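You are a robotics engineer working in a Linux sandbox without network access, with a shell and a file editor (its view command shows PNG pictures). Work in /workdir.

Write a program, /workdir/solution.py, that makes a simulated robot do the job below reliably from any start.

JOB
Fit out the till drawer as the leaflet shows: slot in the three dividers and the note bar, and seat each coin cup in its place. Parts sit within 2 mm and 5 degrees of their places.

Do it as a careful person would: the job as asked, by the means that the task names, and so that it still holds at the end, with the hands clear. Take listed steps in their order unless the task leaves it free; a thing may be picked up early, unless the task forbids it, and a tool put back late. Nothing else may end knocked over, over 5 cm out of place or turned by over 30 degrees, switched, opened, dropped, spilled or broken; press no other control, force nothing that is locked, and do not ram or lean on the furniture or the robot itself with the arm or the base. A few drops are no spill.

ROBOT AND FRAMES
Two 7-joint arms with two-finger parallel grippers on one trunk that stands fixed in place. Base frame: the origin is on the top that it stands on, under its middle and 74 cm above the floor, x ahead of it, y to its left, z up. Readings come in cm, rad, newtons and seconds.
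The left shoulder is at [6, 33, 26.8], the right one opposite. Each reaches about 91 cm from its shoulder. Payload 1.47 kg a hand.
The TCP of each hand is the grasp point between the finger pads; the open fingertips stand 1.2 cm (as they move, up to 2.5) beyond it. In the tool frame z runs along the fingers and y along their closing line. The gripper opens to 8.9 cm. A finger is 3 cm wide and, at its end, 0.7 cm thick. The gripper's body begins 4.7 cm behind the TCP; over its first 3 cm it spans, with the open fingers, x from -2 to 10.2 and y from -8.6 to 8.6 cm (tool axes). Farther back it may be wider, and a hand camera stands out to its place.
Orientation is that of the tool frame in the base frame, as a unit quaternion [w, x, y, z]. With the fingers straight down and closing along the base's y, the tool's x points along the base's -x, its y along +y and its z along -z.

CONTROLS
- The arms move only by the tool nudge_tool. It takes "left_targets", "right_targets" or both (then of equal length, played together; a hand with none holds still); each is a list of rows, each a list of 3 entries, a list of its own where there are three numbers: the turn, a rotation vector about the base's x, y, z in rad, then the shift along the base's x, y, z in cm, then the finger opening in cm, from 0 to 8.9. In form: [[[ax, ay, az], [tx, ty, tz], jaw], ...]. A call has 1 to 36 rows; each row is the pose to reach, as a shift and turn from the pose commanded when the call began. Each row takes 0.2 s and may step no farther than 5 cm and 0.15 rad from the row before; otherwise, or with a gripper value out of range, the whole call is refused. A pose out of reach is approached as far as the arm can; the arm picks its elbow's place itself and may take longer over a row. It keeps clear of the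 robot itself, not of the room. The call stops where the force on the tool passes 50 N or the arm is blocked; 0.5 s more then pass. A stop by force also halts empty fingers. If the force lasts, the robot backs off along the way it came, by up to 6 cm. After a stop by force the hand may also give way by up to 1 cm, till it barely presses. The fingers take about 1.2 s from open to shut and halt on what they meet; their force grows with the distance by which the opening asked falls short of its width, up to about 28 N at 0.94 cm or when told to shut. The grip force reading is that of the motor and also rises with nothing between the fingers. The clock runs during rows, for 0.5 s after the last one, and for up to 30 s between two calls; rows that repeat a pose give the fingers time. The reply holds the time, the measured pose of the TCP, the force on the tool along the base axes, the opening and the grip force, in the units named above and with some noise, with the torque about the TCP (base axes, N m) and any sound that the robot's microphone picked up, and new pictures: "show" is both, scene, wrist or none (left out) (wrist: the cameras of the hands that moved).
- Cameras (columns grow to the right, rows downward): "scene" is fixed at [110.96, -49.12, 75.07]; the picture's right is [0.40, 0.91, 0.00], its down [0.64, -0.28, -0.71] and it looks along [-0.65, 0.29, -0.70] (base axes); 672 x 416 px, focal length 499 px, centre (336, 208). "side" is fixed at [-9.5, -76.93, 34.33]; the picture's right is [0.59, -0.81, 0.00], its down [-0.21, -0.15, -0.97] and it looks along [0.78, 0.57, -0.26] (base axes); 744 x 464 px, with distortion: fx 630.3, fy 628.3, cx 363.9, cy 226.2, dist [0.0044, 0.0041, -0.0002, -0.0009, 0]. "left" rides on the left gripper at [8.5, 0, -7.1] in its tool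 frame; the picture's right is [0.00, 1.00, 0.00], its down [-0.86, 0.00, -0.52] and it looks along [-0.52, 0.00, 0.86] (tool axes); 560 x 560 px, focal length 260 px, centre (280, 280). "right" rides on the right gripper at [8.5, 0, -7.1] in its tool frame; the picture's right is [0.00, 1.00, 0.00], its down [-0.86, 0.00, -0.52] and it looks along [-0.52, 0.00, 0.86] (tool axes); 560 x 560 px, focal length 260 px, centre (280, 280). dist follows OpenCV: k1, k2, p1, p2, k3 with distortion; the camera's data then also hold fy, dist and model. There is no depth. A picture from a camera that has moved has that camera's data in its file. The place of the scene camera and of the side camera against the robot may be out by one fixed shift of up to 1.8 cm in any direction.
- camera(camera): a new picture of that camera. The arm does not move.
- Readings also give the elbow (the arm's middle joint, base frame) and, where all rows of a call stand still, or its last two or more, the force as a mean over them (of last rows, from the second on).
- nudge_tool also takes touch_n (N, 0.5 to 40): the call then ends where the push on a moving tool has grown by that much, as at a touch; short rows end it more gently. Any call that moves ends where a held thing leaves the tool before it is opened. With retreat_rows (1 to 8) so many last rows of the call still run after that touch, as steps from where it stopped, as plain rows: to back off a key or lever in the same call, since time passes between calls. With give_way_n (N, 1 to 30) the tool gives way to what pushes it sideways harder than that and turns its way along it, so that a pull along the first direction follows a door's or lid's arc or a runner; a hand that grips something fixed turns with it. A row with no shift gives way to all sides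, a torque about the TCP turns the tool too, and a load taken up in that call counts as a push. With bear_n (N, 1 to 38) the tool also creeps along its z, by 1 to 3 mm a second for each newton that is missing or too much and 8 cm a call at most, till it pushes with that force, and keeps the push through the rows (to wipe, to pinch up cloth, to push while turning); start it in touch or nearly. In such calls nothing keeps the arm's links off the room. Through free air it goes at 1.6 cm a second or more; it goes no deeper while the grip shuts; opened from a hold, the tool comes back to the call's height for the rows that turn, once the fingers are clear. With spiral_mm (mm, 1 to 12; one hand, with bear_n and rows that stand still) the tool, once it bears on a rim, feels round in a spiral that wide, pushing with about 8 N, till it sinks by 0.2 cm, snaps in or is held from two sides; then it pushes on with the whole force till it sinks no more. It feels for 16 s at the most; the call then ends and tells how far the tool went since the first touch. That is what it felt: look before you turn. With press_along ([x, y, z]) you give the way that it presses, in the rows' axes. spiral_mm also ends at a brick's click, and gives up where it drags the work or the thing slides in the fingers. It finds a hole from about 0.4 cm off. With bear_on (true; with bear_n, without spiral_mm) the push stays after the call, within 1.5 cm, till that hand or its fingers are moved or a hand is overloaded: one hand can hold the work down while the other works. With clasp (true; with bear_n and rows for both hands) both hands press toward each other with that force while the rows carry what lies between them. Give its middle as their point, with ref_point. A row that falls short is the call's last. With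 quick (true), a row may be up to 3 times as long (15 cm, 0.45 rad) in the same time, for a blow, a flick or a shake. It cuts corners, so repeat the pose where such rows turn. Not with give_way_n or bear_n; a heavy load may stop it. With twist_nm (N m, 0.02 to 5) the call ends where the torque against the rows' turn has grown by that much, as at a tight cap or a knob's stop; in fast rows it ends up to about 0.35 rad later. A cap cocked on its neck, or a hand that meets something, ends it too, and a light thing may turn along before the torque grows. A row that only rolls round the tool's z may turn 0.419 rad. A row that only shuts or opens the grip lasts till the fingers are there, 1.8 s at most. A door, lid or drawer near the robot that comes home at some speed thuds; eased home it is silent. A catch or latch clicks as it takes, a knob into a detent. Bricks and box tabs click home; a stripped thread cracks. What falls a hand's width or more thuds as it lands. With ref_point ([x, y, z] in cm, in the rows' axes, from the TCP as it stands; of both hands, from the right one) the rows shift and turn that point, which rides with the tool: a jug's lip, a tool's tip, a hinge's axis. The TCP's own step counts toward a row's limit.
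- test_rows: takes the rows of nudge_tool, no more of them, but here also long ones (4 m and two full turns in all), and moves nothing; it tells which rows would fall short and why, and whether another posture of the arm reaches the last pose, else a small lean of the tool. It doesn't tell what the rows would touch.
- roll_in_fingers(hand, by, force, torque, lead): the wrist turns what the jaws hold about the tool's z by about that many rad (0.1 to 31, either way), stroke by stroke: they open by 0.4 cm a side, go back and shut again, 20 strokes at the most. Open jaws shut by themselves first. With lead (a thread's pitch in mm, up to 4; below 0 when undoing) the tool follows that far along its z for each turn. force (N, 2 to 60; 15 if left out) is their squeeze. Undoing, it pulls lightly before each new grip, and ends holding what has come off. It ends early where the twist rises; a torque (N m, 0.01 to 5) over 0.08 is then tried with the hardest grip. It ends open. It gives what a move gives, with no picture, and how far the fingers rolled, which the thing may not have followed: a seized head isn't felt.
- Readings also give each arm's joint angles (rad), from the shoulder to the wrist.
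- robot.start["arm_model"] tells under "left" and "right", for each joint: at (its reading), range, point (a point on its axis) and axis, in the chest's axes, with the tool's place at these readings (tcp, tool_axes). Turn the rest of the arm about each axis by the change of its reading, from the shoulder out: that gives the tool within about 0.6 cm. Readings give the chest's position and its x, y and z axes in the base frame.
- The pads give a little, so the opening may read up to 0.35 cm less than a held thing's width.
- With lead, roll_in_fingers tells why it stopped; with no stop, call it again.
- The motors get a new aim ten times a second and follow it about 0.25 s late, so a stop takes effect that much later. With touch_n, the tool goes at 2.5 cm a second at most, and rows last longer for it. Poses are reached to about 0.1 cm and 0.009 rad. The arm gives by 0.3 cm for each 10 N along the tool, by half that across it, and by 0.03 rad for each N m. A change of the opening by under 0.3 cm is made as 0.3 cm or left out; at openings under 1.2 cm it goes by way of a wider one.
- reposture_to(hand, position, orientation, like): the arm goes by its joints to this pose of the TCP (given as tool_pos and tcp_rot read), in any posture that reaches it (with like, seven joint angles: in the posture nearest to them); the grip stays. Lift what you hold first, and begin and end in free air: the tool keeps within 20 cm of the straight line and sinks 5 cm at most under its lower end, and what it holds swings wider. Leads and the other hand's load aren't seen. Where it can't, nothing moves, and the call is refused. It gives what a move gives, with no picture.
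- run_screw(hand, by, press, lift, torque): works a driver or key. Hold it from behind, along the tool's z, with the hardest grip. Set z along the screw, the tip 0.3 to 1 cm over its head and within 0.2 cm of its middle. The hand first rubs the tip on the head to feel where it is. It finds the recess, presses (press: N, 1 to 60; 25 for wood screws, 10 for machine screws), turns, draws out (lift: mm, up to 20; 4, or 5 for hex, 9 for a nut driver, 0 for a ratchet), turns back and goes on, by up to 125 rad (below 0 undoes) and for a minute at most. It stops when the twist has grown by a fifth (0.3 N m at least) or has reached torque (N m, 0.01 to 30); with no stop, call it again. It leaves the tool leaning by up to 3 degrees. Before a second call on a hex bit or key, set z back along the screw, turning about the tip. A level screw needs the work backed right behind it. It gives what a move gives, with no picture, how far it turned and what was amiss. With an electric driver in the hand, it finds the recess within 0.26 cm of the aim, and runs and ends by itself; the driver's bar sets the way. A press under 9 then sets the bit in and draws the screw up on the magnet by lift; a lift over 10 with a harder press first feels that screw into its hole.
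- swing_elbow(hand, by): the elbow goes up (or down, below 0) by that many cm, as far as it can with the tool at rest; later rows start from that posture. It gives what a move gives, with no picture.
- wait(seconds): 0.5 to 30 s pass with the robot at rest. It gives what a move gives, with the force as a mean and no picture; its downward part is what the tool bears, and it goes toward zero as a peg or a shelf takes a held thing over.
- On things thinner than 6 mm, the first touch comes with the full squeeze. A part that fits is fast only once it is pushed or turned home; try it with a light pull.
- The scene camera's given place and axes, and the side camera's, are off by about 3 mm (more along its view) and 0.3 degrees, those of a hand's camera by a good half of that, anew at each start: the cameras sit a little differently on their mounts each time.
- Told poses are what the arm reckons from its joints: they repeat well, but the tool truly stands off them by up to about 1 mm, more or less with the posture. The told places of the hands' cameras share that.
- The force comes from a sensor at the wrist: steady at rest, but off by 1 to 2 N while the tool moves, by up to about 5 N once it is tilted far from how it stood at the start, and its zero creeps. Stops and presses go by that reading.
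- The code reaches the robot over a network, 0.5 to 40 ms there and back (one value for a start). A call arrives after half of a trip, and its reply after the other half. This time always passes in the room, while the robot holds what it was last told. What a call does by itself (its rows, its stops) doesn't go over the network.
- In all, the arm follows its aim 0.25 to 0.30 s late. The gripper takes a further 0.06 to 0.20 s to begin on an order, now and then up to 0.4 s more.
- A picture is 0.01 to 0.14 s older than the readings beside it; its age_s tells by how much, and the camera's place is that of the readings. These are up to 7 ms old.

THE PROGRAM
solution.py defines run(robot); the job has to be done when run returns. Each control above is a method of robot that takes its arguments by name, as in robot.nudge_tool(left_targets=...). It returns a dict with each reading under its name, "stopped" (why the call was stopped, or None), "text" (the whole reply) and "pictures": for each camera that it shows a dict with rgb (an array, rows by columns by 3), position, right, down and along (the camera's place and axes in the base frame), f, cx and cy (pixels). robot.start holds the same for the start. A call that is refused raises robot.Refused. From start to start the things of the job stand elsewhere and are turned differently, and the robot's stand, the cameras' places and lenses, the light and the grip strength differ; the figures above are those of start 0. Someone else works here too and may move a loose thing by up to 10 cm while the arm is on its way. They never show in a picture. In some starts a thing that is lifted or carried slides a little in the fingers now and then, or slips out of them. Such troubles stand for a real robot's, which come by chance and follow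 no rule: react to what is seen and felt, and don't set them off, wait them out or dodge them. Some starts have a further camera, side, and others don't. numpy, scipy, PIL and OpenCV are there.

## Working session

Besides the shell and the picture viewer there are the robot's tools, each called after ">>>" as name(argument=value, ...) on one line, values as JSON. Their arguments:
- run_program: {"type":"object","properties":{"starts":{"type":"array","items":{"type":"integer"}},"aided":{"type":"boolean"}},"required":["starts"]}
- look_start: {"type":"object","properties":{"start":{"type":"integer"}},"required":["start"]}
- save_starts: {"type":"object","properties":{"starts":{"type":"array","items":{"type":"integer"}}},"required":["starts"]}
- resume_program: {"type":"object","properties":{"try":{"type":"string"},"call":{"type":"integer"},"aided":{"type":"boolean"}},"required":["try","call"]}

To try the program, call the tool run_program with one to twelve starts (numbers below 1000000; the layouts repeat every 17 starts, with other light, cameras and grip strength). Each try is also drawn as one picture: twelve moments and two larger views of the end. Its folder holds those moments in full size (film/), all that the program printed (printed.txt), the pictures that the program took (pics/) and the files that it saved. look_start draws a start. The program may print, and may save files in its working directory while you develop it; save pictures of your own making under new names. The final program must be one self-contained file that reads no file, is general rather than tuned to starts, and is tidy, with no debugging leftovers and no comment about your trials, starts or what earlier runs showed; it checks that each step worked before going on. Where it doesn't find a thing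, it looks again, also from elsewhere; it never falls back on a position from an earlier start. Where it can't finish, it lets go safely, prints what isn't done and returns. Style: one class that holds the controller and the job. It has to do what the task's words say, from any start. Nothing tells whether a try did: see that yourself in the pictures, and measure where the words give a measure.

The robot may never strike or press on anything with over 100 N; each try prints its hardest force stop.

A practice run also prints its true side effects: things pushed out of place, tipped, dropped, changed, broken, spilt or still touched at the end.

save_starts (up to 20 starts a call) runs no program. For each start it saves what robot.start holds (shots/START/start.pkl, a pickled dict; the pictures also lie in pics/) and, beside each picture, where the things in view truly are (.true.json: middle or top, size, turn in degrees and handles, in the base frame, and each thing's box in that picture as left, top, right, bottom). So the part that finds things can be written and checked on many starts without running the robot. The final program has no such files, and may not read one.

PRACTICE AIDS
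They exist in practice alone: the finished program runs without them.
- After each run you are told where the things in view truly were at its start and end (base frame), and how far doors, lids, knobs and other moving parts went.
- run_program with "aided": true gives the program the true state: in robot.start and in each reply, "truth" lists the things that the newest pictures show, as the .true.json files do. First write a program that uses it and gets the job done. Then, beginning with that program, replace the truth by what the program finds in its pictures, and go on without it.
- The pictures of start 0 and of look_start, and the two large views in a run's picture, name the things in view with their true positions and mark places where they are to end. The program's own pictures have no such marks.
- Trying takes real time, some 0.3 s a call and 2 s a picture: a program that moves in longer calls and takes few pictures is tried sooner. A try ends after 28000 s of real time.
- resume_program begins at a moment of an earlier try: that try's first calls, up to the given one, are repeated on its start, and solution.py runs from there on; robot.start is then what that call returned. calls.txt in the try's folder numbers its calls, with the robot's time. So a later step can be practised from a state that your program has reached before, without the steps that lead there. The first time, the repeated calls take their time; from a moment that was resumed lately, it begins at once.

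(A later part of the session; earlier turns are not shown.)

```bash
cd /workdir; cat src/b_vision.py src/c_search.py
```

```text
# ------------------------------------------------------------------------------------- pictures

def make_view(picture, mount, hands, slack):
    """A picture with its camera.

    The camera truly stands at told @ mount.pose @ sway: the mount's error is shared by all the
    camera's pictures, and the sway is the arm's error in this one, of about the size of slack.
    hands lists the (pose, boxes) of the grippers that may hide things.
    """
    told = make_pose(picture["position"])
    told[:3, :3] = Rotation.from_matrix(np.stack([picture[k] for k in ("right", "down", "along")], 1)).as_matrix()
    return SimpleNamespace(rgb=cv2.GaussianBlur(np.asarray(picture["rgb"], np.float32), (0, 0), 0.6),
                           focal=picture["f"], centre=np.array([picture["cx"], picture["cy"]]) - 0.5,
                           told=told, mount=mount, sway=np.eye(4), hands=hands, slack=slack)


def camera_pose(view):
    return view.told @ view.mount.pose @ view.sway


def project(view, points):
    local = transform(inverse(camera_pose(view)), points)
    return view.centre + view.focal * local[..., :2] / np.maximum(local[..., 2:], 1e-3)


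def point_at_height(view, pixel, z):
    camera = camera_pose(view)
    ray = camera[:3, :3] @ np.append((pixel - view.centre) / view.focal, 1)
    return camera[:3, 3] + ray * (z - camera[2, 3]) / min(ray[2], -1e-3)


def sample(image, pixels):
    """The image's values at a grid (rows, columns, 2) of pixel positions."""
    pixels = np.clip(pixels, -1e4, 1e4).astype(np.float32)
    return cv2.remap(image, pixels, None, cv2.INTER_CUBIC, borderMode=cv2.BORDER_REPLICATE)


def in_sight(view, points, solids):
    """Which points lie in the picture with none of the solids, (pose, boxes), in front of them."""
    pixels = project(view, points)
    seen = np.all((pixels > 3) & (pixels < np.array(view.rgb.shape[1::-1]) - 4), axis=1)
    eye = camera_pose(view)[:3, 3]
    for grow, group in ((0.1, view.hands), (-0.004, solids)):
        for pose, boxes in group:
            start = transform(inverse(pose), eye)
            rays = transform(inverse(pose), points[seen]) - start + 1e-9
            enter, leave = 0.0, 1.0
            for axis in range(3):
                a = (boxes[:, 0, axis] - grow - start[axis]) / rays[:, axis, None]
                b = (boxes[:, 1, axis] + grow - start[axis]) / rays[:, axis, None]
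                enter, leave = np.maximum(enter, np.minimum(a, b)), np.minimum(leave, np.maximum(a, b))
            seen[seen] = ~np.any(enter < leave, axis=1)
    return seen


def solids_of(things):
    return [(thing.pose, thing.shape.boxes) for thing in things]


def edge_points(view, thing, others):
    """Points along the thing's edges that the view can show, a few pixels apart."""
    edges = thing.shape.edges
    ends = project(view, transform(thing.pose, edges))
    lengths = np.linalg.norm(ends[:, 1] - ends[:, 0], axis=1)
    counts = np.minimum(np.ceil((lengths - 3) / 4), 120).astype(int).clip(0)
    edge = np.repeat(np.arange(len(edges)), counts)
    share = np.concatenate([(np.arange(n) + 1) / (n + 1) for n in counts])[:, None]
    along = edges[edge, 1] - edges[edge, 0]
    local = edges[edge, 0] + share * along
    world = transform(thing.pose, local)
    seen = in_sight(view, world, solids_of([thing, *(t for t in others if t is not thing)]))
    local, along, edge = local[seen], along[seen], edge[seen]
    pixels = project(view, transform(thing.pose, local))
    tangent = unit(project(view, transform(thing.pose, local + 0.01 * unit(along))) - pixels)
    normal = tangent[:, ::-1] * (1, -1)
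    a, b = cKDTree(pixels).query_pairs(4.0, output_type="ndarray").T
    gap = np.abs(np.sum((pixels[a] - pixels[b]) * normal[a], axis=1))
    merged = (edge[a] != edge[b]) & (np.abs(np.sum(normal[a] * normal[b], axis=1)) > 0.9) & (gap < 2.8)
    crowded = np.zeros(len(pixels), bool)
    crowded[a[merged]] = crowded[b[merged]] = True
    return SimpleNamespace(local=local, pixels=pixels, tangent=tangent, normal=normal, edge=edge, crowded=crowded,
                           weight=np.where(crowded, 0.3, 1.0) / np.sqrt(np.bincount(edge)[edge] + 4))


def edge_profiles(view, points, reach):
    """Steps along the points' normals, the contrast across them there, and where it peaks as an edge does."""
    steps = np.arange(-reach - 1, reach + 1.01, 0.5)
    line = points.pixels[:, None] + steps[:, None] * points.normal[:, None]
    before, middle, after = (sample(view.rgb, line + k * points.tangent[:, None]) for k in (-1, 0, 1))
    profile = (before + middle + after) / 3
    across = np.linalg.norm(profile[:, 2:] - profile[:, :-2], axis=2)
    askew = np.linalg.norm(after - before, axis=2)[:, 2:-2] / 2
    left, peak, right = across[:, :-2], across[:, 1:-1], across[:, 2:]
    noise = 3.0 + 0.02 * profile[:, 2:-2].mean(axis=2)
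    valid = (peak >= left) & (peak > right) & (peak > noise) & (askew < 0.6 * peak)
    return steps[2:-2] + 0.25 * valid * (right - left) / np.maximum(2 * peak - left - right, 1e-6), peak * valid


def edge_misses(view, points, reach):
    """For each point: how far along its normal the picture's edge lies (nan if none), and its contrast."""
    steps, contrast = edge_profiles(view, points, reach)
    best = np.arange(len(steps)), np.argmax(np.sqrt(contrast) * np.exp(-(steps / reach) ** 2), axis=1)
    return np.where(contrast[best] > 0, steps[best], np.nan), contrast[best]


def level_moves(span, swing):
    """The ways in which a thing slides and turns on the level, as shifts and turns."""
    return np.array([(span, 0, 0, 0, 0, 0), (0, span, 0, 0, 0, 0), (0, 0, 0, 0, 0, swing)], float)


def snap(views, thing, others, moves):
    """Move the thing, by up to each of three moves, to where the most of its edges meet those of the pictures."""
    middle = transform(thing.pose, thing.shape.middle)
    sizes = np.linalg.norm(moves * np.repeat([1, thing.shape.high[0] / 2], 3), axis=1)
    grid = np.array(list(product(*(np.linspace(-1, 1, 2 * min(int(size / 0.07), 12) + 3) for size in sizes))))
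    score = -1e-3 * np.abs(grid).sum(axis=1)
    for view in views:
        points = edge_points(view, thing, others)
        if len(points.local):
            world = transform(thing.pose, points.local)
            ways = [0.01 * (move[:3] + np.cross(move[3:], world - middle)) for move in moves]
            slopes = [np.sum((project(view, world + way) - points.pixels) * points.normal, axis=1) for way in ways]
            steps = np.float32(grid) @ np.float32(slopes) * 100
            reach = np.ceil(np.abs(steps).max())
            contrast = edge_profiles(view, points, reach)[1]
            merit = cv2.GaussianBlur(contrast / (contrast + 10), (9, 1), 2.0) * points.weight[:, None]
            score += merit[np.arange(len(merit)), np.int32(2 * (steps + reach) + 0.5)].sum(axis=1)
    best = grid[score.argmax()] @ moves
    thing.pose = moved(turned(thing.pose, middle, best[3:]), best[:3])


def fit(views, loose, others=(), reaches=(3, 3, 2, 1.5, 1.5), calibrate=False):
    """Move things until their edges lie on those in the pictures.

    loose lists (thing, spread): how far the thing may be off its present pose, as six numbers in
    its own axes. The others only hide edges. The views' sway is fitted along, and with calibrate
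    also the mount of the first view's camera.
    """
    things = [thing for thing, _ in loose]
    unknowns = [(thing, "pose", thing.pose, spread) for thing, spread in loose]
    unknowns += [(view, "sway", np.eye(4), np.repeat([view.slack, view.slack / 40], 3)) for view in views]
    if calibrate:
        unknowns.append((views[0].mount, "pose", np.eye(4), np.repeat([0.2, 0.005], 3)))
    stiffness = 1 / np.concatenate([spread for *_, spread in unknowns]) ** 2
    for reach in reaches:
        matrix = np.diag(stiffness)
        pull = -stiffness * np.concatenate([offset(getattr(o, name), prior) for o, name, prior, _ in unknowns])
        for (i, thing), (j, view) in product(enumerate(things), enumerate(views)):
            points = edge_points(view, thing, (*things, *others))
            if not len(points.local):
                continue
            miss, contrast = edge_misses(view, points, reach)
            relative = inverse(camera_pose(view)) @ thing.pose
            seen = transform(relative, points.local)
            slope = np.c_[points.normal, -np.sum(points.normal * seen[:, :2], axis=1) / seen[:, 2]]
            slope *= view.focal / seen[:, 2:]
            own = slope @ relative[:3, :3]
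            rows = np.zeros((len(miss), len(unknowns), 6))
            rows[:, i] = np.c_[own, np.cross(points.local, own)]
            rows[:, len(things) + j] = -np.c_[slope, np.cross(seen, slope)]
            if calibrate and view.mount is views[0].mount:
                rows[:, -1] = rows[:, len(things) + j]
            rows = rows.reshape(len(miss), -1)
            weight = np.isfinite(miss) * np.where(points.crowded, 0.1, 1.0) * np.minimum(contrast / 20, 1)
            miss = np.nan_to_num(miss)
            weight /= (1 + (miss / (0.4 * reach)) ** 2) ** 2
            weight /= 0.1 + (0.01 + (0.012 * view.focal / seen[:, 2]) ** 2) * np.bincount(points.edge)[points.edge]
            matrix += rows.T @ (rows * weight[:, None])
            pull += rows.T @ (weight * miss)
        for (owner, name, _, _), step in zip(unknowns, np.linalg.solve(matrix, pull).reshape(-1, 6)):
            setattr(owner, name, getattr(owner, name) @ make_pose(step[:3], step[3:]))


def agreement(views, thing, others=()):
    """The share of the thing's edges that the pictures bear out; short edges count nearly as long ones."""
    found = total = 0.0
    for view in views:
        points = edge_points(view, thing, others)
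        if len(points.local):
            miss, _ = edge_misses(view, points, 1.5)
            found += points.weight[np.abs(miss) < np.where(points.crowded, 1.6, 0.9)].sum()
            total += points.weight.sum()
    return found / (total + 1.0)


def best_match(views, thing, others, poses, moves, spread):
    """Fit the thing from each of the poses. Gives the best agreement and the pose that has it."""
    others, best = [other for other in others if other is not thing], (0.0, thing.pose)
    for pose in poses:
        trial, trial_views = copy(thing), [copy(view) for view in views]
        trial.pose = pose
        snap(trial_views, trial, others, moves)
        fit(trial_views, [(trial, spread)], others)
        best = max(best, (agreement(trial_views, trial, others), trial.pose), key=lambda match: match[0])
    return best


def track(views, thing, others, moves, spread):
    """Fit a thing that should be where it was. It is taken to have moved only if that fits clearly better."""
    kept = best_match(views, thing, others, [thing.pose], 0.15 * moves, spread)
    shifted = best_match(views, thing, others, [thing.pose], moves, np.multiply(spread, (3, 1, 3, 1, 3, 1)))
    return shifted if shifted[0] > kept[0] + 0.1 else kept


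def register(view, thing, others):
    """Set the view's sway so that the picture's thing lies on the known one. Gives their agreement."""
    starts = [moved(thing.pose, rise * UP) for rise in (0, -0.35, 0.35)]
    rigid = copy(view)
    rigid.slack = 1e-3
    score, seen = best_match([rigid], thing, others, starts, level_moves(0.9, 0.02), np.repeat([0.3, 0.008], 3))
    view.sway = inverse(view.told @ view.mount.pose) @ thing.pose @ inverse(seen) @ camera_pose(view)
    return score


def pictured_plane(view, z, centre, half, cell, known):
    """The picture laid onto a square of the level plane at height z: colours, points, and which are of use.

    Those on the hands and on the edges of known things are of no use in a search.
    """
    steps = np.arange(-half, half, cell)
    points = np.stack([*np.meshgrid(steps + centre[0], steps + centre[1]), np.full((len(steps),) * 2, z)], -1)
    pixels = project(view, points)
    free = np.ones(view.rgb.shape[:2], np.float32)
    for thing in known:
        for pixel in edge_points(view, thing, known).pixels:
            cv2.circle(free, np.int32(pixel.round()).tolist(), 3, 0, -1)
    useful = in_sight(view, points.reshape(-1, 3), ()).reshape(points.shape[:2]) & (sample(free, pixels) > 0.5)
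    return sample(view.rgb, pixels), points, useful


def outline_matches(view, shape, centre, half, known, count, cell=0.25):
    """The likeliest poses, up to a half turn, of a shape that stands on the table, by the edges of its top."""
    level = shape.edges[0, 0, 2]
    edges = shape.edges[np.all(shape.edges[..., 2] == level, axis=1), :, :2]
    radius = np.linalg.norm(edges, axis=2).max()
    image, points, useful = pictured_plane(view, level, centre, half + radius, cell, known)
    image = 100 * np.log(image.clip(0) + 25)
    gradient = np.stack([cv2.Sobel(image, cv2.CV_32F, *order) / 8 for order in ((1, 0), (0, 1))], -1)
    energy = np.sum(gradient ** 2, axis=(2, 3)) + 1e-6
    strength = cv2.erode(useful.astype(np.float32), None) * energy / (energy + 40)
    reach = int(radius / cell) + 2
    best, best_yaw = np.zeros_like(strength), np.zeros_like(strength)
    lengths = np.abs(edges[:, 1] - edges[:, 0])
    for yaw in np.arange(0, np.pi, min(0.35 / radius, 0.1)):
        axes = np.array([[np.cos(yaw), np.sin(yaw)], [-np.sin(yaw), np.cos(yaw)]], np.float32)
        score = 0
        for axis in (0, 1):
            stencil = np.zeros((2 * reach + 1,) * 2, np.uint8)
            lines = (edges[lengths.argmax(axis=1) == axis] @ axes / cell + reach) * 16
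            cv2.polylines(stencil, np.int32(lines.round()), False, 255, 1, cv2.LINE_AA, 4)
            square = np.sum(np.tensordot(gradient, axes[1 - axis], 1) ** 2, axis=2) / energy
            stencil = stencil.astype(np.float32) * lengths[:, axis].sum() / max(stencil.sum(), 1)
            score += cv2.filter2D(strength * square ** 4, -1, stencil, borderType=cv2.BORDER_CONSTANT)
        best_yaw[score > best] = yaw
        best = np.maximum(best, score)
    poses = []
    for _ in range(count):
        peak = np.unravel_index(best.argmax(), best.shape)
        poses.append(make_pose((*points[peak][:2], 0), best_yaw[peak] * UP))
        best[np.linalg.norm(points - points[peak], axis=2) < 1.5] = 0
    return poses


def edge_maps(view, known):
    """For each of 12 directions, how clearly each pixel lies on an edge that runs that way and is no known thing's."""
    image = 100 * np.log(view.rgb.clip(0) + 25)
    gradient = np.stack([cv2.Sobel(image, cv2.CV_32F, *order) / 8 for order in ((1, 0), (0, 1))], -1)
    energy = np.sum(gradient ** 2, axis=(2, 3)) + 1e-6
    grid = np.moveaxis(np.indices(view.rgb.shape[:2])[::-1, ::4, ::4], 0, -1)
    rays = np.concatenate([(grid - view.centre) / view.focal, np.ones_like(grid[..., :1])], -1)
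    clear = in_sight(view, transform(camera_pose(view), 30 * rays).reshape(-1, 3), ()).reshape(grid.shape[:2])
    strength = cv2.resize(np.float32(clear), view.rgb.shape[1::-1]) * energy / (energy + 30)
    explained = [edge_points(view, thing, known) for thing in known]
    maps = []
    for angle in np.arange(12) * np.pi / 12:
        normal = np.float32([-np.sin(angle), np.cos(angle)])
        maps.append(strength * (np.sum((gradient @ normal) ** 2, axis=2) / energy) ** 5)
        for points in explained:
            along = np.abs(points.normal @ normal) > 0.93
            for pixel, tangent in zip(points.pixels[along], points.tangent[along]):
                cv2.line(maps[-1], *np.int32([pixel - 3 * tangent + 0.5, pixel + 3 * tangent + 0.5]).tolist(), 0, 3)
    return np.stack(maps)


def line_support(view, maps, lines, count):
    """How well the edge maps bear out each of the lines (..., 2, 3), tried at so many points."""
    start, end = np.moveaxis(project(view, lines).clip(-1e4, 1e4), -2, 0)
    way = np.int32(np.arctan2(*np.moveaxis(end - start, -1, 0)[::-1]) % np.pi * 12 / np.pi + 0.5) % 12
    pixels = start[..., None, :] + (np.arange(count)[:, None] + 0.5) / count * (end - start)[..., None, :]
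    pixels = np.int32(pixels + 0.5).clip(0, np.array(maps.shape[:0:-1]) - 1)
    return maps[way[..., None], pixels[..., 1], pixels[..., 0]].mean(axis=-1)


def straight_edges(views, maps, count):
    """The clearest long straight edges in space that lie near the table, each as its two ends."""
    levels = np.arange(-0.1, 11, 0.15)
    found = []
    for view, own in zip(views, maps):
        for channel in cv2.split(np.uint8(np.sqrt(255 * view.rgb.clip(0, 255)))):
            segments = cv2.createLineSegmentDetector().detect(channel)[0].reshape(-1, 2, 2)
            for segment in segments[np.linalg.norm(segments[:, 0] - segments[:, 1], axis=1) > 40]:
                ends = [point_at_height(view, pixel, levels[:, None]) for pixel in segment]
                lines = np.stack(np.broadcast_arrays(ends[0][:, None], ends[1]), 2).reshape(-1, 2, 3)
                length = np.linalg.norm(lines[:, 1] - lines[:, 0], axis=1)
                fitting = (np.abs(lines[:, 1, 2] - lines[:, 0, 2]) < 0.5 * length) & (length > 4) & (length < 25)
                if fitting.any() and line_support(view, own, lines[0], 12) > 0.4:
                    support = sum(line_support(*pair, lines[fitting], 8) for pair in zip(views, maps))
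                    found.append((support.max() + 0.05 * length[fitting][support.argmax()], lines[fitting][support.argmax()]))
    edges = []
    for _, line in sorted(found, key=lambda edge: -edge[0]):
        if all(np.linalg.norm(np.cross(line - a, unit(b - a)), axis=1).max() > 0.3 for a, b in edges):
            edges.append(line)
    return edges[:count]


def box_support(views, maps, shape, poses):
    """How well the edge maps bear out the shape's outer box at each of the poses."""
    pairs = np.array([(a, a + step) for step in (1, 2, 4) for a in range(8) if not a & step])
    edges = shape.corners[pairs]
    lines = np.einsum("nij,ekj->neki", poses[:, :3, :3], edges) + poses[:, None, None, :3, 3]
    outward = np.sign(edges.mean(axis=1) - shape.middle)
    score = -10.0 * (lines[..., 2].min(axis=(1, 2)) < -0.5)
    for view, own in zip(views, maps):
        eye = np.einsum("nji,nj->ni", poses[:, :3, :3], camera_pose(view)[:3, 3] - poses[:, :3, 3])
        facing = np.any((eye[:, None] - edges[:, 0]) * outward > 0, axis=2)
        score += (facing * (line_support(view, own, lines, 14) - 0.15)) @ np.linalg.norm(edges[:, 1] - edges[:, 0], axis=1) ** 0.7
    return score


def slat_matches(views, shape, known, count):
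    """The likeliest poses of a slat's outer box, however it lies: one of its long edges is laid on each straight edge."""
    maps = [edge_maps(view, known) for view in views]
    rolls = np.array([make_pose(turn=(roll, 0, 0)) @ make_pose((0, side * shape.high[1], 0))
                      for side, roll in product((1, -1), np.arange(0, 2 * np.pi, 0.04))])
    shifts = np.array([make_pose((x, 0, 0)) for x in np.arange(-10, 10, 0.12)])
    matches = []
    for start, end in straight_edges(views, maps, 16):
        along = unit(end - start)
        poses = make_pose((start + end) / 2, heading(along) * UP) @ make_pose(turn=(0, -np.arcsin(along[2]), 0)) @ rolls
        for half in np.split(poses, 2):
            poses = half[box_support(views, maps, shape, half).argmax()] @ shifts
            support = box_support(views, maps, shape, poses)
            if buried(shape, poses[support.argmax()], known) < 0.15:
                matches.append((support.max(), poses[support.argmax()]))
    return distinct(shape, [pose for _, pose in sorted(matches, key=lambda match: -match[0])])[:count]


def distinct(shape, poses):
    """The poses without those in which the shape fills about the same box as in an earlier one."""
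    kept = []
    for pose in poses:
        if all(min(apart(shape, flip, other) for flip in flips(shape, pose)) > 0.4 for other in kept):
            kept.append(pose)
    return kept


def has_colour(rgb, colour):
    """Which of the white-balanced colours are those of the cup of that colour."""
    hue, saturation, value = np.moveaxis(cv2.cvtColor(np.float32(rgb).clip(0, 255), cv2.COLOR_RGB2HSV), -1, 0)
    middle, tolerance, least = CUP_HUES[colour]
    return (np.abs((hue - middle + 180) % 360 - 180) < tolerance * saturation) & (saturation > least) & (value > 12)


def colour_patches(view, colour):
    """Outlines of the patches of a cup's colour that could, by their size, be the most of a cup."""
    mask = has_colour(view.rgb * view.mount.gain, colour).astype(np.uint8)
    mask = cv2.morphologyEx(cv2.morphologyEx(mask, cv2.MORPH_OPEN, None), cv2.MORPH_CLOSE, np.ones((5, 5)))
    patches = []
    for contour in cv2.findContours(mask, cv2.RETR_EXTERNAL, cv2.CHAIN_APPROX_SIMPLE)[0]:
        pixels = contour[:, 0].astype(float)
        spot = point_at_height(view, (pixels.min(0) + pixels.max(0)) / 2, CUP_RIM)
        depth = transform(inverse(camera_pose(view)), spot)[2]
        if depth < 60 and 12 < cv2.contourArea(contour) * (depth / view.focal) ** 2 < 110:
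            patches.append(SimpleNamespace(view=view, pixels=pixels, spot=spot))
    return patches


def cup_rests(tilts, heights):
    """Poses of a cup's middle when it is tipped by each of the tilts, to all sides, over ground of each height."""
    turns = [tilt * direction(yaw) for tilt in tilts for yaw in np.arange(8 if tilt else 1) * np.pi / 4]
    return [grounded(CUP, make_pose(turn=turn), height) @ make_pose(CUP.middle) for turn in turns for height in heights]


def patch_matches(views, colour, rests, freedom):
    """Poses of a cup whose outlines are those of the coloured patches, within freedom of one of the rests."""
    ways = np.array([(np.cos(a), np.sin(a)) for a in np.arange(0, 2 * np.pi, np.pi / 16)])
    corners = np.unique(CUP.edges.reshape(-1, 3), axis=0)
    patches = [colour_patches(view, colour) for view in views]
    for patch in sum(patches, []):
        extents = patch.pixels @ ways.T
        beyond = patch.pixels[extents.argmax(axis=0)] + 3 * ways
        patch.extent = extents.max(axis=0) + 1
        patch.whole = in_sight(patch.view, np.array([point_at_height(patch.view, p, CUP_RIM) for p in beyond]), ())
    matches = []
    for group in product(*(found or [None] for found in patches)):
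        group = [patch for patch in group if patch]
        if not group or np.ptp([patch.spot for patch in group], axis=0).max() > 5:
            continue

        def misses(change, start):
            points = transform(moved(start, change[:3], change[3:]), corners - CUP.middle)
            gaps = [(project(p.view, points) @ ways.T).max(axis=0) - p.extent for p in group]
            gaps = [np.where(p.whole, gap, np.minimum(gap, 0)) for p, gap in zip(group, gaps)]
            return np.concatenate([*gaps, change / (3, 3, 5 * freedom, freedom, freedom, 3)])

        spot = np.mean([patch.spot for patch in group], axis=0) * (1, 1, 0)
        for rest, yaw in product(rests, np.arange(4) * np.pi / 4):
            start = moved(rest, spot - rest[:3, 3] * (1, 1, 0)) @ make_pose(turn=yaw * UP)
            result = least_squares(misses, np.zeros(6), loss="soft_l1", ftol=1e-3, max_nfev=25, args=(start,))
            matches.append((result.cost / len(group), moved(start, result.x[:3], result.x[3:]) @ make_pose(-CUP.middle)))
    poses = []
    for _, pose in sorted(matches, key=lambda match: match[0]):
        if all(cKDTree(transform(other, corners)).query(transform(pose, corners))[0].max() > 0.4 for other in poses):
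            poses.append(pose)
    return poses
```

```bash
cd /workdir; cat src/d_motion.py src/e_look.py
```

```text
# ------------------------------------------------------------------------------------ the robot

class TillFitter:
    """Controls the robot and does the job. A step that goes wrong raises RuntimeError."""

    def __init__(self, robot):
        self.robot = robot
        self.reading = robot.start
        self.shoulder = {hand: np.add(robot.start["chest position"], robot.start["arm_model"][hand]["point"][0])
                         for hand in ("left", "right")}
        self.jaw = dict.fromkeys(self.shoulder, JAW_OPEN)
        self.mount = {hand: SimpleNamespace(pose=np.eye(4), gain=np.ones(3)) for hand in self.shoulder}
        self.aim = {hand: self.tool(hand) for hand in self.shoulder}
        self.held = {}
        self.drawer, self.rack = make_part("drawer", DRAWER), make_part("rack", RACK)
        self.parts = make_parts()
        self.lookout_views = {}
        self.calibrated = False

    # ---- moving

    def tool(self, hand="right"):
        w, x, y, z = self.reading[hand + "_tcp_rot"]
        return make_pose(self.reading[hand + "_tool_pos"], Rotation.from_quat([x, y, z, w]).as_rotvec())

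    def width(self, hand="right"):
        return self.reading[hand + "_width"]

    def nudge(self, poses, hand="right", **options):
        """Play one call's poses. Tells whether they ran to their end, and notices a lost part.

        The arm scatters about the commanded pose, from which the rows count, so that is kept in aim.
        """
        rows = [difference(pose, self.aim[hand]) for pose in poses]
        targets = [[turn.tolist(), shift.tolist(), float(self.jaw[hand])] for shift, turn in rows]
        self.reading = self.robot.nudge_tool(**{hand + "_targets": targets}, **options)
        shift, turn = difference(self.tool(hand), poses[-1])
        arrived = self.reading["stopped"] is None and np.linalg.norm(shift) < 0.25 and np.linalg.norm(turn) < 0.02
        self.aim[hand] = moved(poses[-1], 0.15 * shift, 0.15 * turn) if arrived else self.tool(hand)
        for holder, hold in list(self.held.items()):
            hold.part.pose = self.tool(holder) @ hold.grip
            if self.width(holder) < 0.7 * hold.width:
                del self.held[holder]
                hold.part.known = False
                raise RuntimeError(f"the {hold.part.name} slipped out of the fingers")
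        return self.reading["stopped"] is None

    def wrist_roll(self, pose, hand="right"):
        """Roughly the last joint's angle at this pose."""
        return wrap(np.pi - self.yaw(pose) + heading(pose[:3, 3] - self.shoulder[hand]))

    @staticmethod
    def yaw(pose):
        """The heading in which the camera looks once the tool's lean is taken out."""
        w, _, _, z = np.roll(Rotation.from_matrix(pose[:3, :3] @ np.diag([-1, 1, -1])).as_quat(), 1)
        return 2 * np.arctan2(z, w)

    def path(self, start, goal, hand, step):
        """Poses along the straight way, which turns the way round that the wrist allows."""
        swing = wrap(heading(goal[:3, 3] - self.shoulder[hand]) - heading(start[:3, 3] - self.shoulder[hand]))
        spin = self.wrist_roll(start, hand) - self.wrist_roll(goal, hand) + swing
        shift, lean = difference(moved(goal, turn=-spin * UP), start)
        count = int(np.ceil(max(np.linalg.norm(shift) / step, (abs(spin) + np.linalg.norm(lean)) / 0.13, 1)))
        return [moved(moved(start, shift * share, lean * share), turn=spin * share * UP)
                for share in np.arange(1, count + 1) / count]

    def follow(self, poses, hand="right", **options):
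        """Go through the poses. Tells whether nothing stopped the hand."""
        return all(self.nudge(poses[first:first + 22], hand, **options) for first in range(0, len(poses), 22))

    def move(self, *goals, hand="right", step=3.5):
        """Go through free air by way of the goals."""
        poses = [self.aim[hand]]
        for goal in goals:
            poses += self.path(poses[-1], goal, hand, step)
        free = self.follow(poses[1:] + poses[-1:], hand)
        shift, turn = difference(goals[-1], self.tool(hand))
        if not free or np.linalg.norm(shift) > 0.8 or np.linalg.norm(turn) > 0.04:
            raise RuntimeError(f"the {hand} hand did not get to {goals[-1][:3, 3].round(1)}")

    def route(self, start, goal, load):
        """Poses that lead to the goal high enough for the right hand and its load to pass over everything.

        load is the corners, in the tool frame, of what the hand carries. That turns only once it is under way.
        """
        def shortfall(pose):
            low = CLEAR_Z - hand_corners(pose, self.width())[:, 2].min()
            return max([low, *(CARRY_Z - transform(pose, load)[:, 2])])

        if max(shortfall(start), shortfall(goal)) < -2:
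            above = [start, goal]
        else:
            height = max(pose[2, 3] + max(shortfall(pose), 0) for pose in (start, goal))
            above = [moved(pose, (height - pose[2, 3]) * UP) for pose in (start, goal)]
        if len(load):
            above.insert(1, moved(above[0], 0.25 * difference(*above[::-1])[0]))
        return [*above, goal]

    def travel(self, goal):
        hold = self.held.get("right")
        load = transform(hold.grip, hold.part.shape.corners) if hold else np.zeros((0, 3))
        self.move(*self.route(self.aim["right"], goal, load))

    def feel_to(self, goal, force, step=0.4, hand="right"):
        """Go to the goal slowly, stopping at a touch. Gives how far the hand is still from it."""
        poses = self.path(self.aim[hand], goal, hand, step)
        self.follow(poses + poses[-1:], hand, touch_n=force)
        return np.linalg.norm(difference(goal, self.tool(hand))[0])

    def set_jaw(self, opening, hand="right"):
        self.jaw[hand] = opening
        self.nudge([self.aim[hand]], hand)

    def awkwardness(self, pose, hand="right"):
        """Zero at a pose that the arm takes with ease, growing to one at its limits."""
        x, y, along = transform(inverse(backed(pose, -FLANGE_IN_TOOL)), self.shoulder[hand])
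        stretch = np.hypot(along, np.hypot(x, y) - 7.6)
        return max(0, (stretch - 57) / 6.5, (21 - stretch) / 6, (abs(self.wrist_roll(pose, hand)) - 2.0) / 0.75)

    def overhang(self, pose):
        """How far the hand reaches past the work into the room that the leaning leaflet may take up."""
        edge = max(transform(thing.pose, thing.shape.corners)[:, 1].max() for thing in (self.drawer, *self.known()))
        return max(0, (hand_corners(pose, 2) @ (0, 1, -0.4)).max() - edge - 2)

    def reachable(self, *goals, hand="right"):
        """Whether the arm can go by way of the goals without swinging toward the leaflet between them."""
        poses = [self.aim[hand]]
        for goal in goals:
            poses += self.path(poses[-1], goal, hand, 100)[::-5][::-1]
        if max(map(self.overhang, poses)) > max(map(self.overhang, (poses[0], *goals))) + 2:
            return False
        rows, last = [], np.zeros(3)
        for shift, turn in (difference(pose, poses[0]) for pose in poses[1:]):
            last = min(turn, turn - 2 * np.pi * unit(turn), key=lambda way: np.linalg.norm(way - last))
            rows.append([last.tolist(), shift.tolist(), self.jaw[hand]])
        return "every row is in reach" in self.robot.test_rows(**{hand + "_targets": rows})["text"]

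    def rise(self, height, hand="right"):
        """Lift the hand to the height, or as far as it gets."""
        start = self.aim[hand]
        self.follow(self.path(start, moved(start, max(height - start[2, 3], 0.1) * UP), hand, 2.5), hand)

    def untwist(self):
        """Give the right arm the posture that suits the whole table, if it has strayed from it."""
        joints = self.reading["right_joint angles"]
        if abs(joints[2]) > 0.7 or abs(joints[4]) > 1.3 or joints[5] < 0 or \
                abs(joints[6] - self.wrist_roll(self.tool())) > 1:
            self.rise(27)
            self.reading = self.robot.reposture_to(hand="right", position=[48, -25, 28], orientation=[0, 1, 0, 0],
                                                   like=[0, 0, 0, 1.7, 0, 1.4, 0])
            self.aim["right"] = self.tool()

    def park_left(self):
        self.jaw["left"] = 0
        self.move(hand_pose((34, 12, 36), 0), hand="left")

    def bring_left(self):
        """Bring the left camera to where it sees the drawer and keeps off the right hand. Tells whether it could."""
        def cost(option):
            pose, bearing, distance = option
            crowding = max(0, 17 - hands_apart(pose, self.tool()))
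            return abs(bearing - 2.35) + 0.06 * distance + self.overhang(pose) + 0.3 * crowding

        middle = self.drawer.pose[:3, 3] + 30 * UP
        options = [(viewing_pose(middle + far * direction(bearing), bearing - np.pi + 0.45, 0.25), bearing, far)
                   for bearing, far in product((2.1, 2.35, 2.6, 2.85), (26, 30, 34, 38))]
        for pose, *_ in sorted(options, key=cost):
            if self.reachable(moved(pose, 2 * unit(middle - pose[:3, 3])), pose, hand="left"):
                self.move(pose, hand="left")
                return True
        return False

    # ---- looking

    def look(self, hand="right", slack=0.04):
        picture = self.robot.camera(camera=hand)["pictures"][hand]
        hands = [(self.tool(h), gripper_boxes(self.width(h))[:-1 if h == hand else None]) for h in self.shoulder]
        return make_view(picture, self.mount[hand], hands, slack)

    def known(self, but=None):
        return [thing for thing in (self.drawer, self.rack, *self.parts) if thing.known and thing is not but]

    def look_at(self, target, yaw, distance=22):
        """A view of the target along the heading yaw, with the hand tilted as far as the reach asks for."""
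        upright = viewing_pose(target + distance * (UP - 0.33 * direction(yaw)), yaw)
        axis = direction(heading(target - self.shoulder["right"]) - np.pi / 2)
        tilt = min(np.arange(-3, 8) / 10,
                   key=lambda tilt: abs(tilt) + self.awkwardness(turned(upright, target, tilt * axis)))
        self.travel(turned(upright, target, tilt * axis))
        return self.look()

    def views_of(self, spot, count=2):
        """Two or three views of a spot on the table from different sides. They are kept till something is moved."""
        yaws = np.arange(1, count + 1) * np.pi / 2
        for yaw in sorted(yaws, key=lambda yaw: abs(wrap(yaw - self.yaw(self.tool())))):
            if (spot, yaw) not in self.lookout_views:
                self.lookout_views[spot, yaw] = self.look_at(np.array([*spot, 4.0]), yaw)
        return [self.lookout_views[spot, yaw] for yaw in yaws]

    def lookouts(self, thing):
        """The spots to look at: nearest first to where the thing was last seen, if it ever was."""
        if thing.pose[:3, 3].any():
            return sorted(LOOKOUTS, key=lambda spot: np.linalg.norm(middle_of(thing)[:2] - spot))
        first = LOOKOUTS[1 if thing.shape is DRAWER else 2 if thing.shape is CUP else 0]
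        return sorted(LOOKOUTS, key=lambda spot: spot != first)

    def set_drawer(self, pose):
        self.drawer.pose = pose
        for part in self.parts:
            if part.seat is not None:
                part.pose = pose @ part.seat

    def match_drawer(self, view, poses):
        """Take the drawer to be where it fits the view best, starting from the poses. Gives the agreement."""
        best = (0.0, self.drawer.pose)
        for pose in poses:
            self.set_drawer(make_pose((*pose[:2, 3], 0), heading(pose[:3, 0]) * UP))
            match = best_match([view], self.drawer, self.known(), [self.drawer.pose], level_moves(0.7, 0.03),
                               (0.3, 0.3, 0.2, 0.003, 0.003, 0.03))
            best = max(best, match, key=lambda match: match[0])
        self.set_drawer(best[1])
        return best[0]

    def find_drawer(self):
        """Look for the drawer from one spot after another, then check it from right above it."""
        before = self.drawer.pose
        for spot in self.lookouts(self.drawer):
            target = np.array([*spot, RIM_Z])
            for yaw in (np.pi, np.pi, 1.5 * np.pi):
                view = self.look_at(target, yaw, 27)
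                found = outline_matches(view, DRAWER, target, 20, [], 2)
                poses = [pose @ make_pose(turn=quarter * np.pi / 2 * UP) for pose in found for quarter in range(4)]
                if self.match_drawer(view, poses) > 0.68 and np.linalg.norm((middle_of(self.drawer) - target)[:2]) < 7:
                    self.drawer.known = True
                    return view
                self.set_drawer(before)
                target = found[0][:3, 3] + RIM_Z * UP
                if np.linalg.norm(target[:2] - spot) > 16:
                    break
        raise RuntimeError("the drawer is nowhere to be seen")

    def calibrate(self):
        """Find the drawer, and by views of it from three sides how the camera sits and tints."""
        views = [self.find_drawer()]
        views += [self.look_at(middle_of(self.drawer), yaw, 25) for yaw in (1.5 * np.pi, 0.5 * np.pi)]
        self.set_drawer(make_pose((*self.drawer.pose[:2, 3], 0), heading(self.drawer.pose[:3, 0]) * UP))
        if min(register(view, self.drawer, []) for view in views) < 0.7:
            raise RuntimeError("the drawer did not keep still")
        fit(views, [(self.drawer, (1, 1, 0.02, 0.001, 0.001, 0.1))], calibrate=True)
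        floor = transform(self.drawer.pose, list(product(range(-6, 7), range(-6, 7), [FLOOR_Z])))
        tint = np.median(sample(views[0].rgb, project(views[0], floor)[None])[0], axis=0)
        self.mount["right"].gain = BIRCH_TINT * tint[1] / tint
        self.calibrated = True

    def find_rack(self):
        """Look for the rack from one spot after another, and for the slats that stand in it."""
        options = level_moves(0.6, 0.03), (0.3, 0.3, 0.05, 0.003, 0.003, 0.03)
        for spot in self.lookouts(self.rack):
            views = self.views_of(spot)
            poses = [pose @ make_pose(turn=turn * UP) for view in views
                     for pose in outline_matches(view, RACK, spot, 14, self.known(), 2) for turn in (0, np.pi)]
            score, pose = best_match(views, self.rack, self.known(), poses, *options)
            if score > 0.5:
                break
        else:
            raise RuntimeError("the rack is nowhere to be seen")
        self.rack.pose, self.rack.known = pose, True
        for part in self.parts:
            if not part.known:
                score, found = best_match(views, part, self.known(), [pose @ home for home in part.homes],
                                          level_moves(0.3, 0.01), (0.3, 0.1, 0.1, 0.02, 0.005, 0.01))
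                if score > 0.8 and buried(part.shape, found, self.known(self.rack)) < 0.15:
                    part.pose, part.known = found, True
        self.rack.pose = best_match(views, self.rack, self.known(), [pose, pose @ make_pose(turn=np.pi * UP)], *options)[1]

    def search_slat(self, part, spot):
        """The agreement and pose of the best match near the spot for a slat that may lie in any way."""
        views, known = self.views_of(spot, 3), self.known()
        poses = [flip for pose in slat_matches(views, part.shape, known, 4) for flip in flips(part.shape, pose)]
        score, pose = best_match(views, part, known, poses, level_moves(0.25, 0.01), (0.3, 0.2, 0.2, 0.05, 0.01, 0.01))
        if part.shape is NOTE_BAR:
            pose = max(flips(NOTE_BAR, pose), key=lambda flip: flip[2, 2])
        return score, rested(part.shape, pose, known)

    def search_cup(self, part, spot):
        """The agreement and pose of the best match for a cup near the spot: standing, or else lying in any way."""
        views, known = self.views_of(spot), self.known()
        options = level_moves(0.5, 0.1), (0.3, 0.3, 0.2, 0.05, 0.05, 0.05)
        rests = cup_rests([0], (0, FLOOR_Z, BOARD_TOP, RACK_TOP)) + cup_rests([0.29], [0])
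        score, pose = best_match(views, part, known, patch_matches(views, part.colour, rests, 0.01)[:6], *options)
        if score == 0:
            return score, pose
        poses = [rest @ make_pose(turn=heading(pose[:3, 0]) * UP) @ make_pose(-CUP.middle) for rest in rests]
        poses = [moved(p, (transform(pose, CUP_RIM * UP) - transform(p, CUP_RIM * UP)) * (1, 1, 0)) for p in poses]
        score, pose = best_match(views, part, known, [pose, *poses], *options)
        if score < 0.82:
            views = self.views_of(spot, 3)
            poses = patch_matches(views, part.colour, cup_rests((0, 0.7, np.pi / 2, 2.7), [RACK_TOP]), 0.5)
            score, pose = best_match(views, part, known, [pose, *poses[:24]], *options)
        return score, pose

    def find(self, part):
        """Look for a loose part from one spot after another, and closer at a doubtful match."""
        search = self.search_cup if part.shape is CUP else self.search_slat
        for spot in self.lookouts(part):
            score, pose = search(part, spot)
            if 0.55 < score < 0.86:
                closer = search(part, tuple(transform(pose, part.shape.middle)[:2].round()))
                score, pose = max(closer, (score - 0.08, pose), key=lambda match: match[0])
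            if score > 0.76:
                part.pose, part.known = pose, True
                return
        raise RuntimeError(f"the {part.name} is nowhere to be seen")

    def confirm(self, part):
        """Refine a part's pose in a new view, and make sure that it is still there."""
        views = [self.look(slack=1e-3)]
        if self.held:
            score = self.refit_held(views, *self.held)
        else:
            tilt = 0.015 if part.shape is CUP else 0.004
            spread = (0.2, 0.2, 0.08, 0.015, tilt, 0.03) if part.pose[2, 2] > 0.7 else (0.2, 0.08, 0.2, 0.015, 0.03, tilt)
            score, pose = track(views, part, self.known(), level_moves(0.6, 0.05), spread)
            part.pose = pose if score > 0.55 else part.pose
        if score < 0.55:
            raise RuntimeError(f"the {part.name} is not where it was")
        return views

    def refit_held(self, views, hand="right"):
        """Fit the held part anew, and look farther for it where it has slid in the fingers."""
        hold, tool, others = self.held[hand], self.tool(hand), self.known()
        part, pad = hold.part, transform(tool, (0, 0, PAD_IN_TOOL))
        slides = np.array([(*tool[:3, 0] * 0.6, 0, 0, 0), (*tool[:3, 2] * 0.6, 0, 0, 0), (0, 0, 0, *tool[:3, 1] * 0.07)])
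        part.pose = tool @ hold.first_grip
        score, pose = track(views, part, others, slides, FIRM_GRIP)
        if score < 0.65:
            starts = [moved(turned(part.pose, pad, pitch * tool[:3, 1]), -sag * UP)
                      for pitch, sag in product(np.arange(-4, 5) * 0.13, (0, 1, 2))]
            slid = best_match(views, part, others, starts, slides, np.multiply(FIRM_GRIP, (3, 1, 3, 1, 5, 1)))
            score, pose = slid if slid[0] > score + 0.15 else (score, pose)
        if apart(part.shape, pose, part.pose) > 0.3:
            hold.first_grip = gripped(inverse(tool) @ pose, hold.grasp)
        part.pose, hold.grip = pose, inverse(tool) @ pose
        return score

    def track_drawer(self, views):
        score, pose = track(views, self.drawer, self.known(), level_moves(0.7, 0.03), DRAWER_PLAY)
        if score < 0.55:
            raise RuntimeError("the drawer is not where it was")
        self.set_drawer(pose)

    def measure_held(self, part, helped):
        """Fit the held part and the drawer below it in the same pictures, so that the arm's errors drop out."""
        views = [self.look(slack=1e-3)]
        self.track_drawer(views)
        if helped:
            views.append(self.look("left", slack=0.3))
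            if register(views[1], self.drawer, self.known()) < 0.6:
                views.pop()
        if self.refit_held(views) < 0.45:
            raise RuntimeError(f"the {part.name} can't be made out in the fingers")
        fit(views, [(part, FIRM_GRIP), (self.drawer, DRAWER_PLAY)], self.known())
        self.set_drawer(self.drawer.pose)
        self.held["right"].grip = inverse(self.tool()) @ part.pose
        return views

    def seat_error(self, views, part):
        """How far the views show a seated part to be off its place; infinite if they don't show it there."""
        score, pose = track(views, part, self.known(), level_moves(0.5, 0.03), (0.1, 0.1, 0.2, 0.01, 0.01, 0.01))
        return apart(part.shape, pose, part.pose) if score > 0.5 else np.inf

    def check_seats(self, parts):
        """Make sure that the parts sit in their places: those that no view bears out count as loose again."""
        for yaw in (None, np.pi, 1.5 * np.pi, 0.5 * np.pi):
            views = [self.look() if yaw is None else self.look_at(middle_of(self.drawer), yaw)]
            self.track_drawer(views)
            parts = [part for part in parts if self.seat_error(views, part) > 0.25]
            if not parts:
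                return
        for part in parts:
            part.seat, part.known = None, False
        raise RuntimeError(f"the {parts[0].name} does not sit in its place")
```

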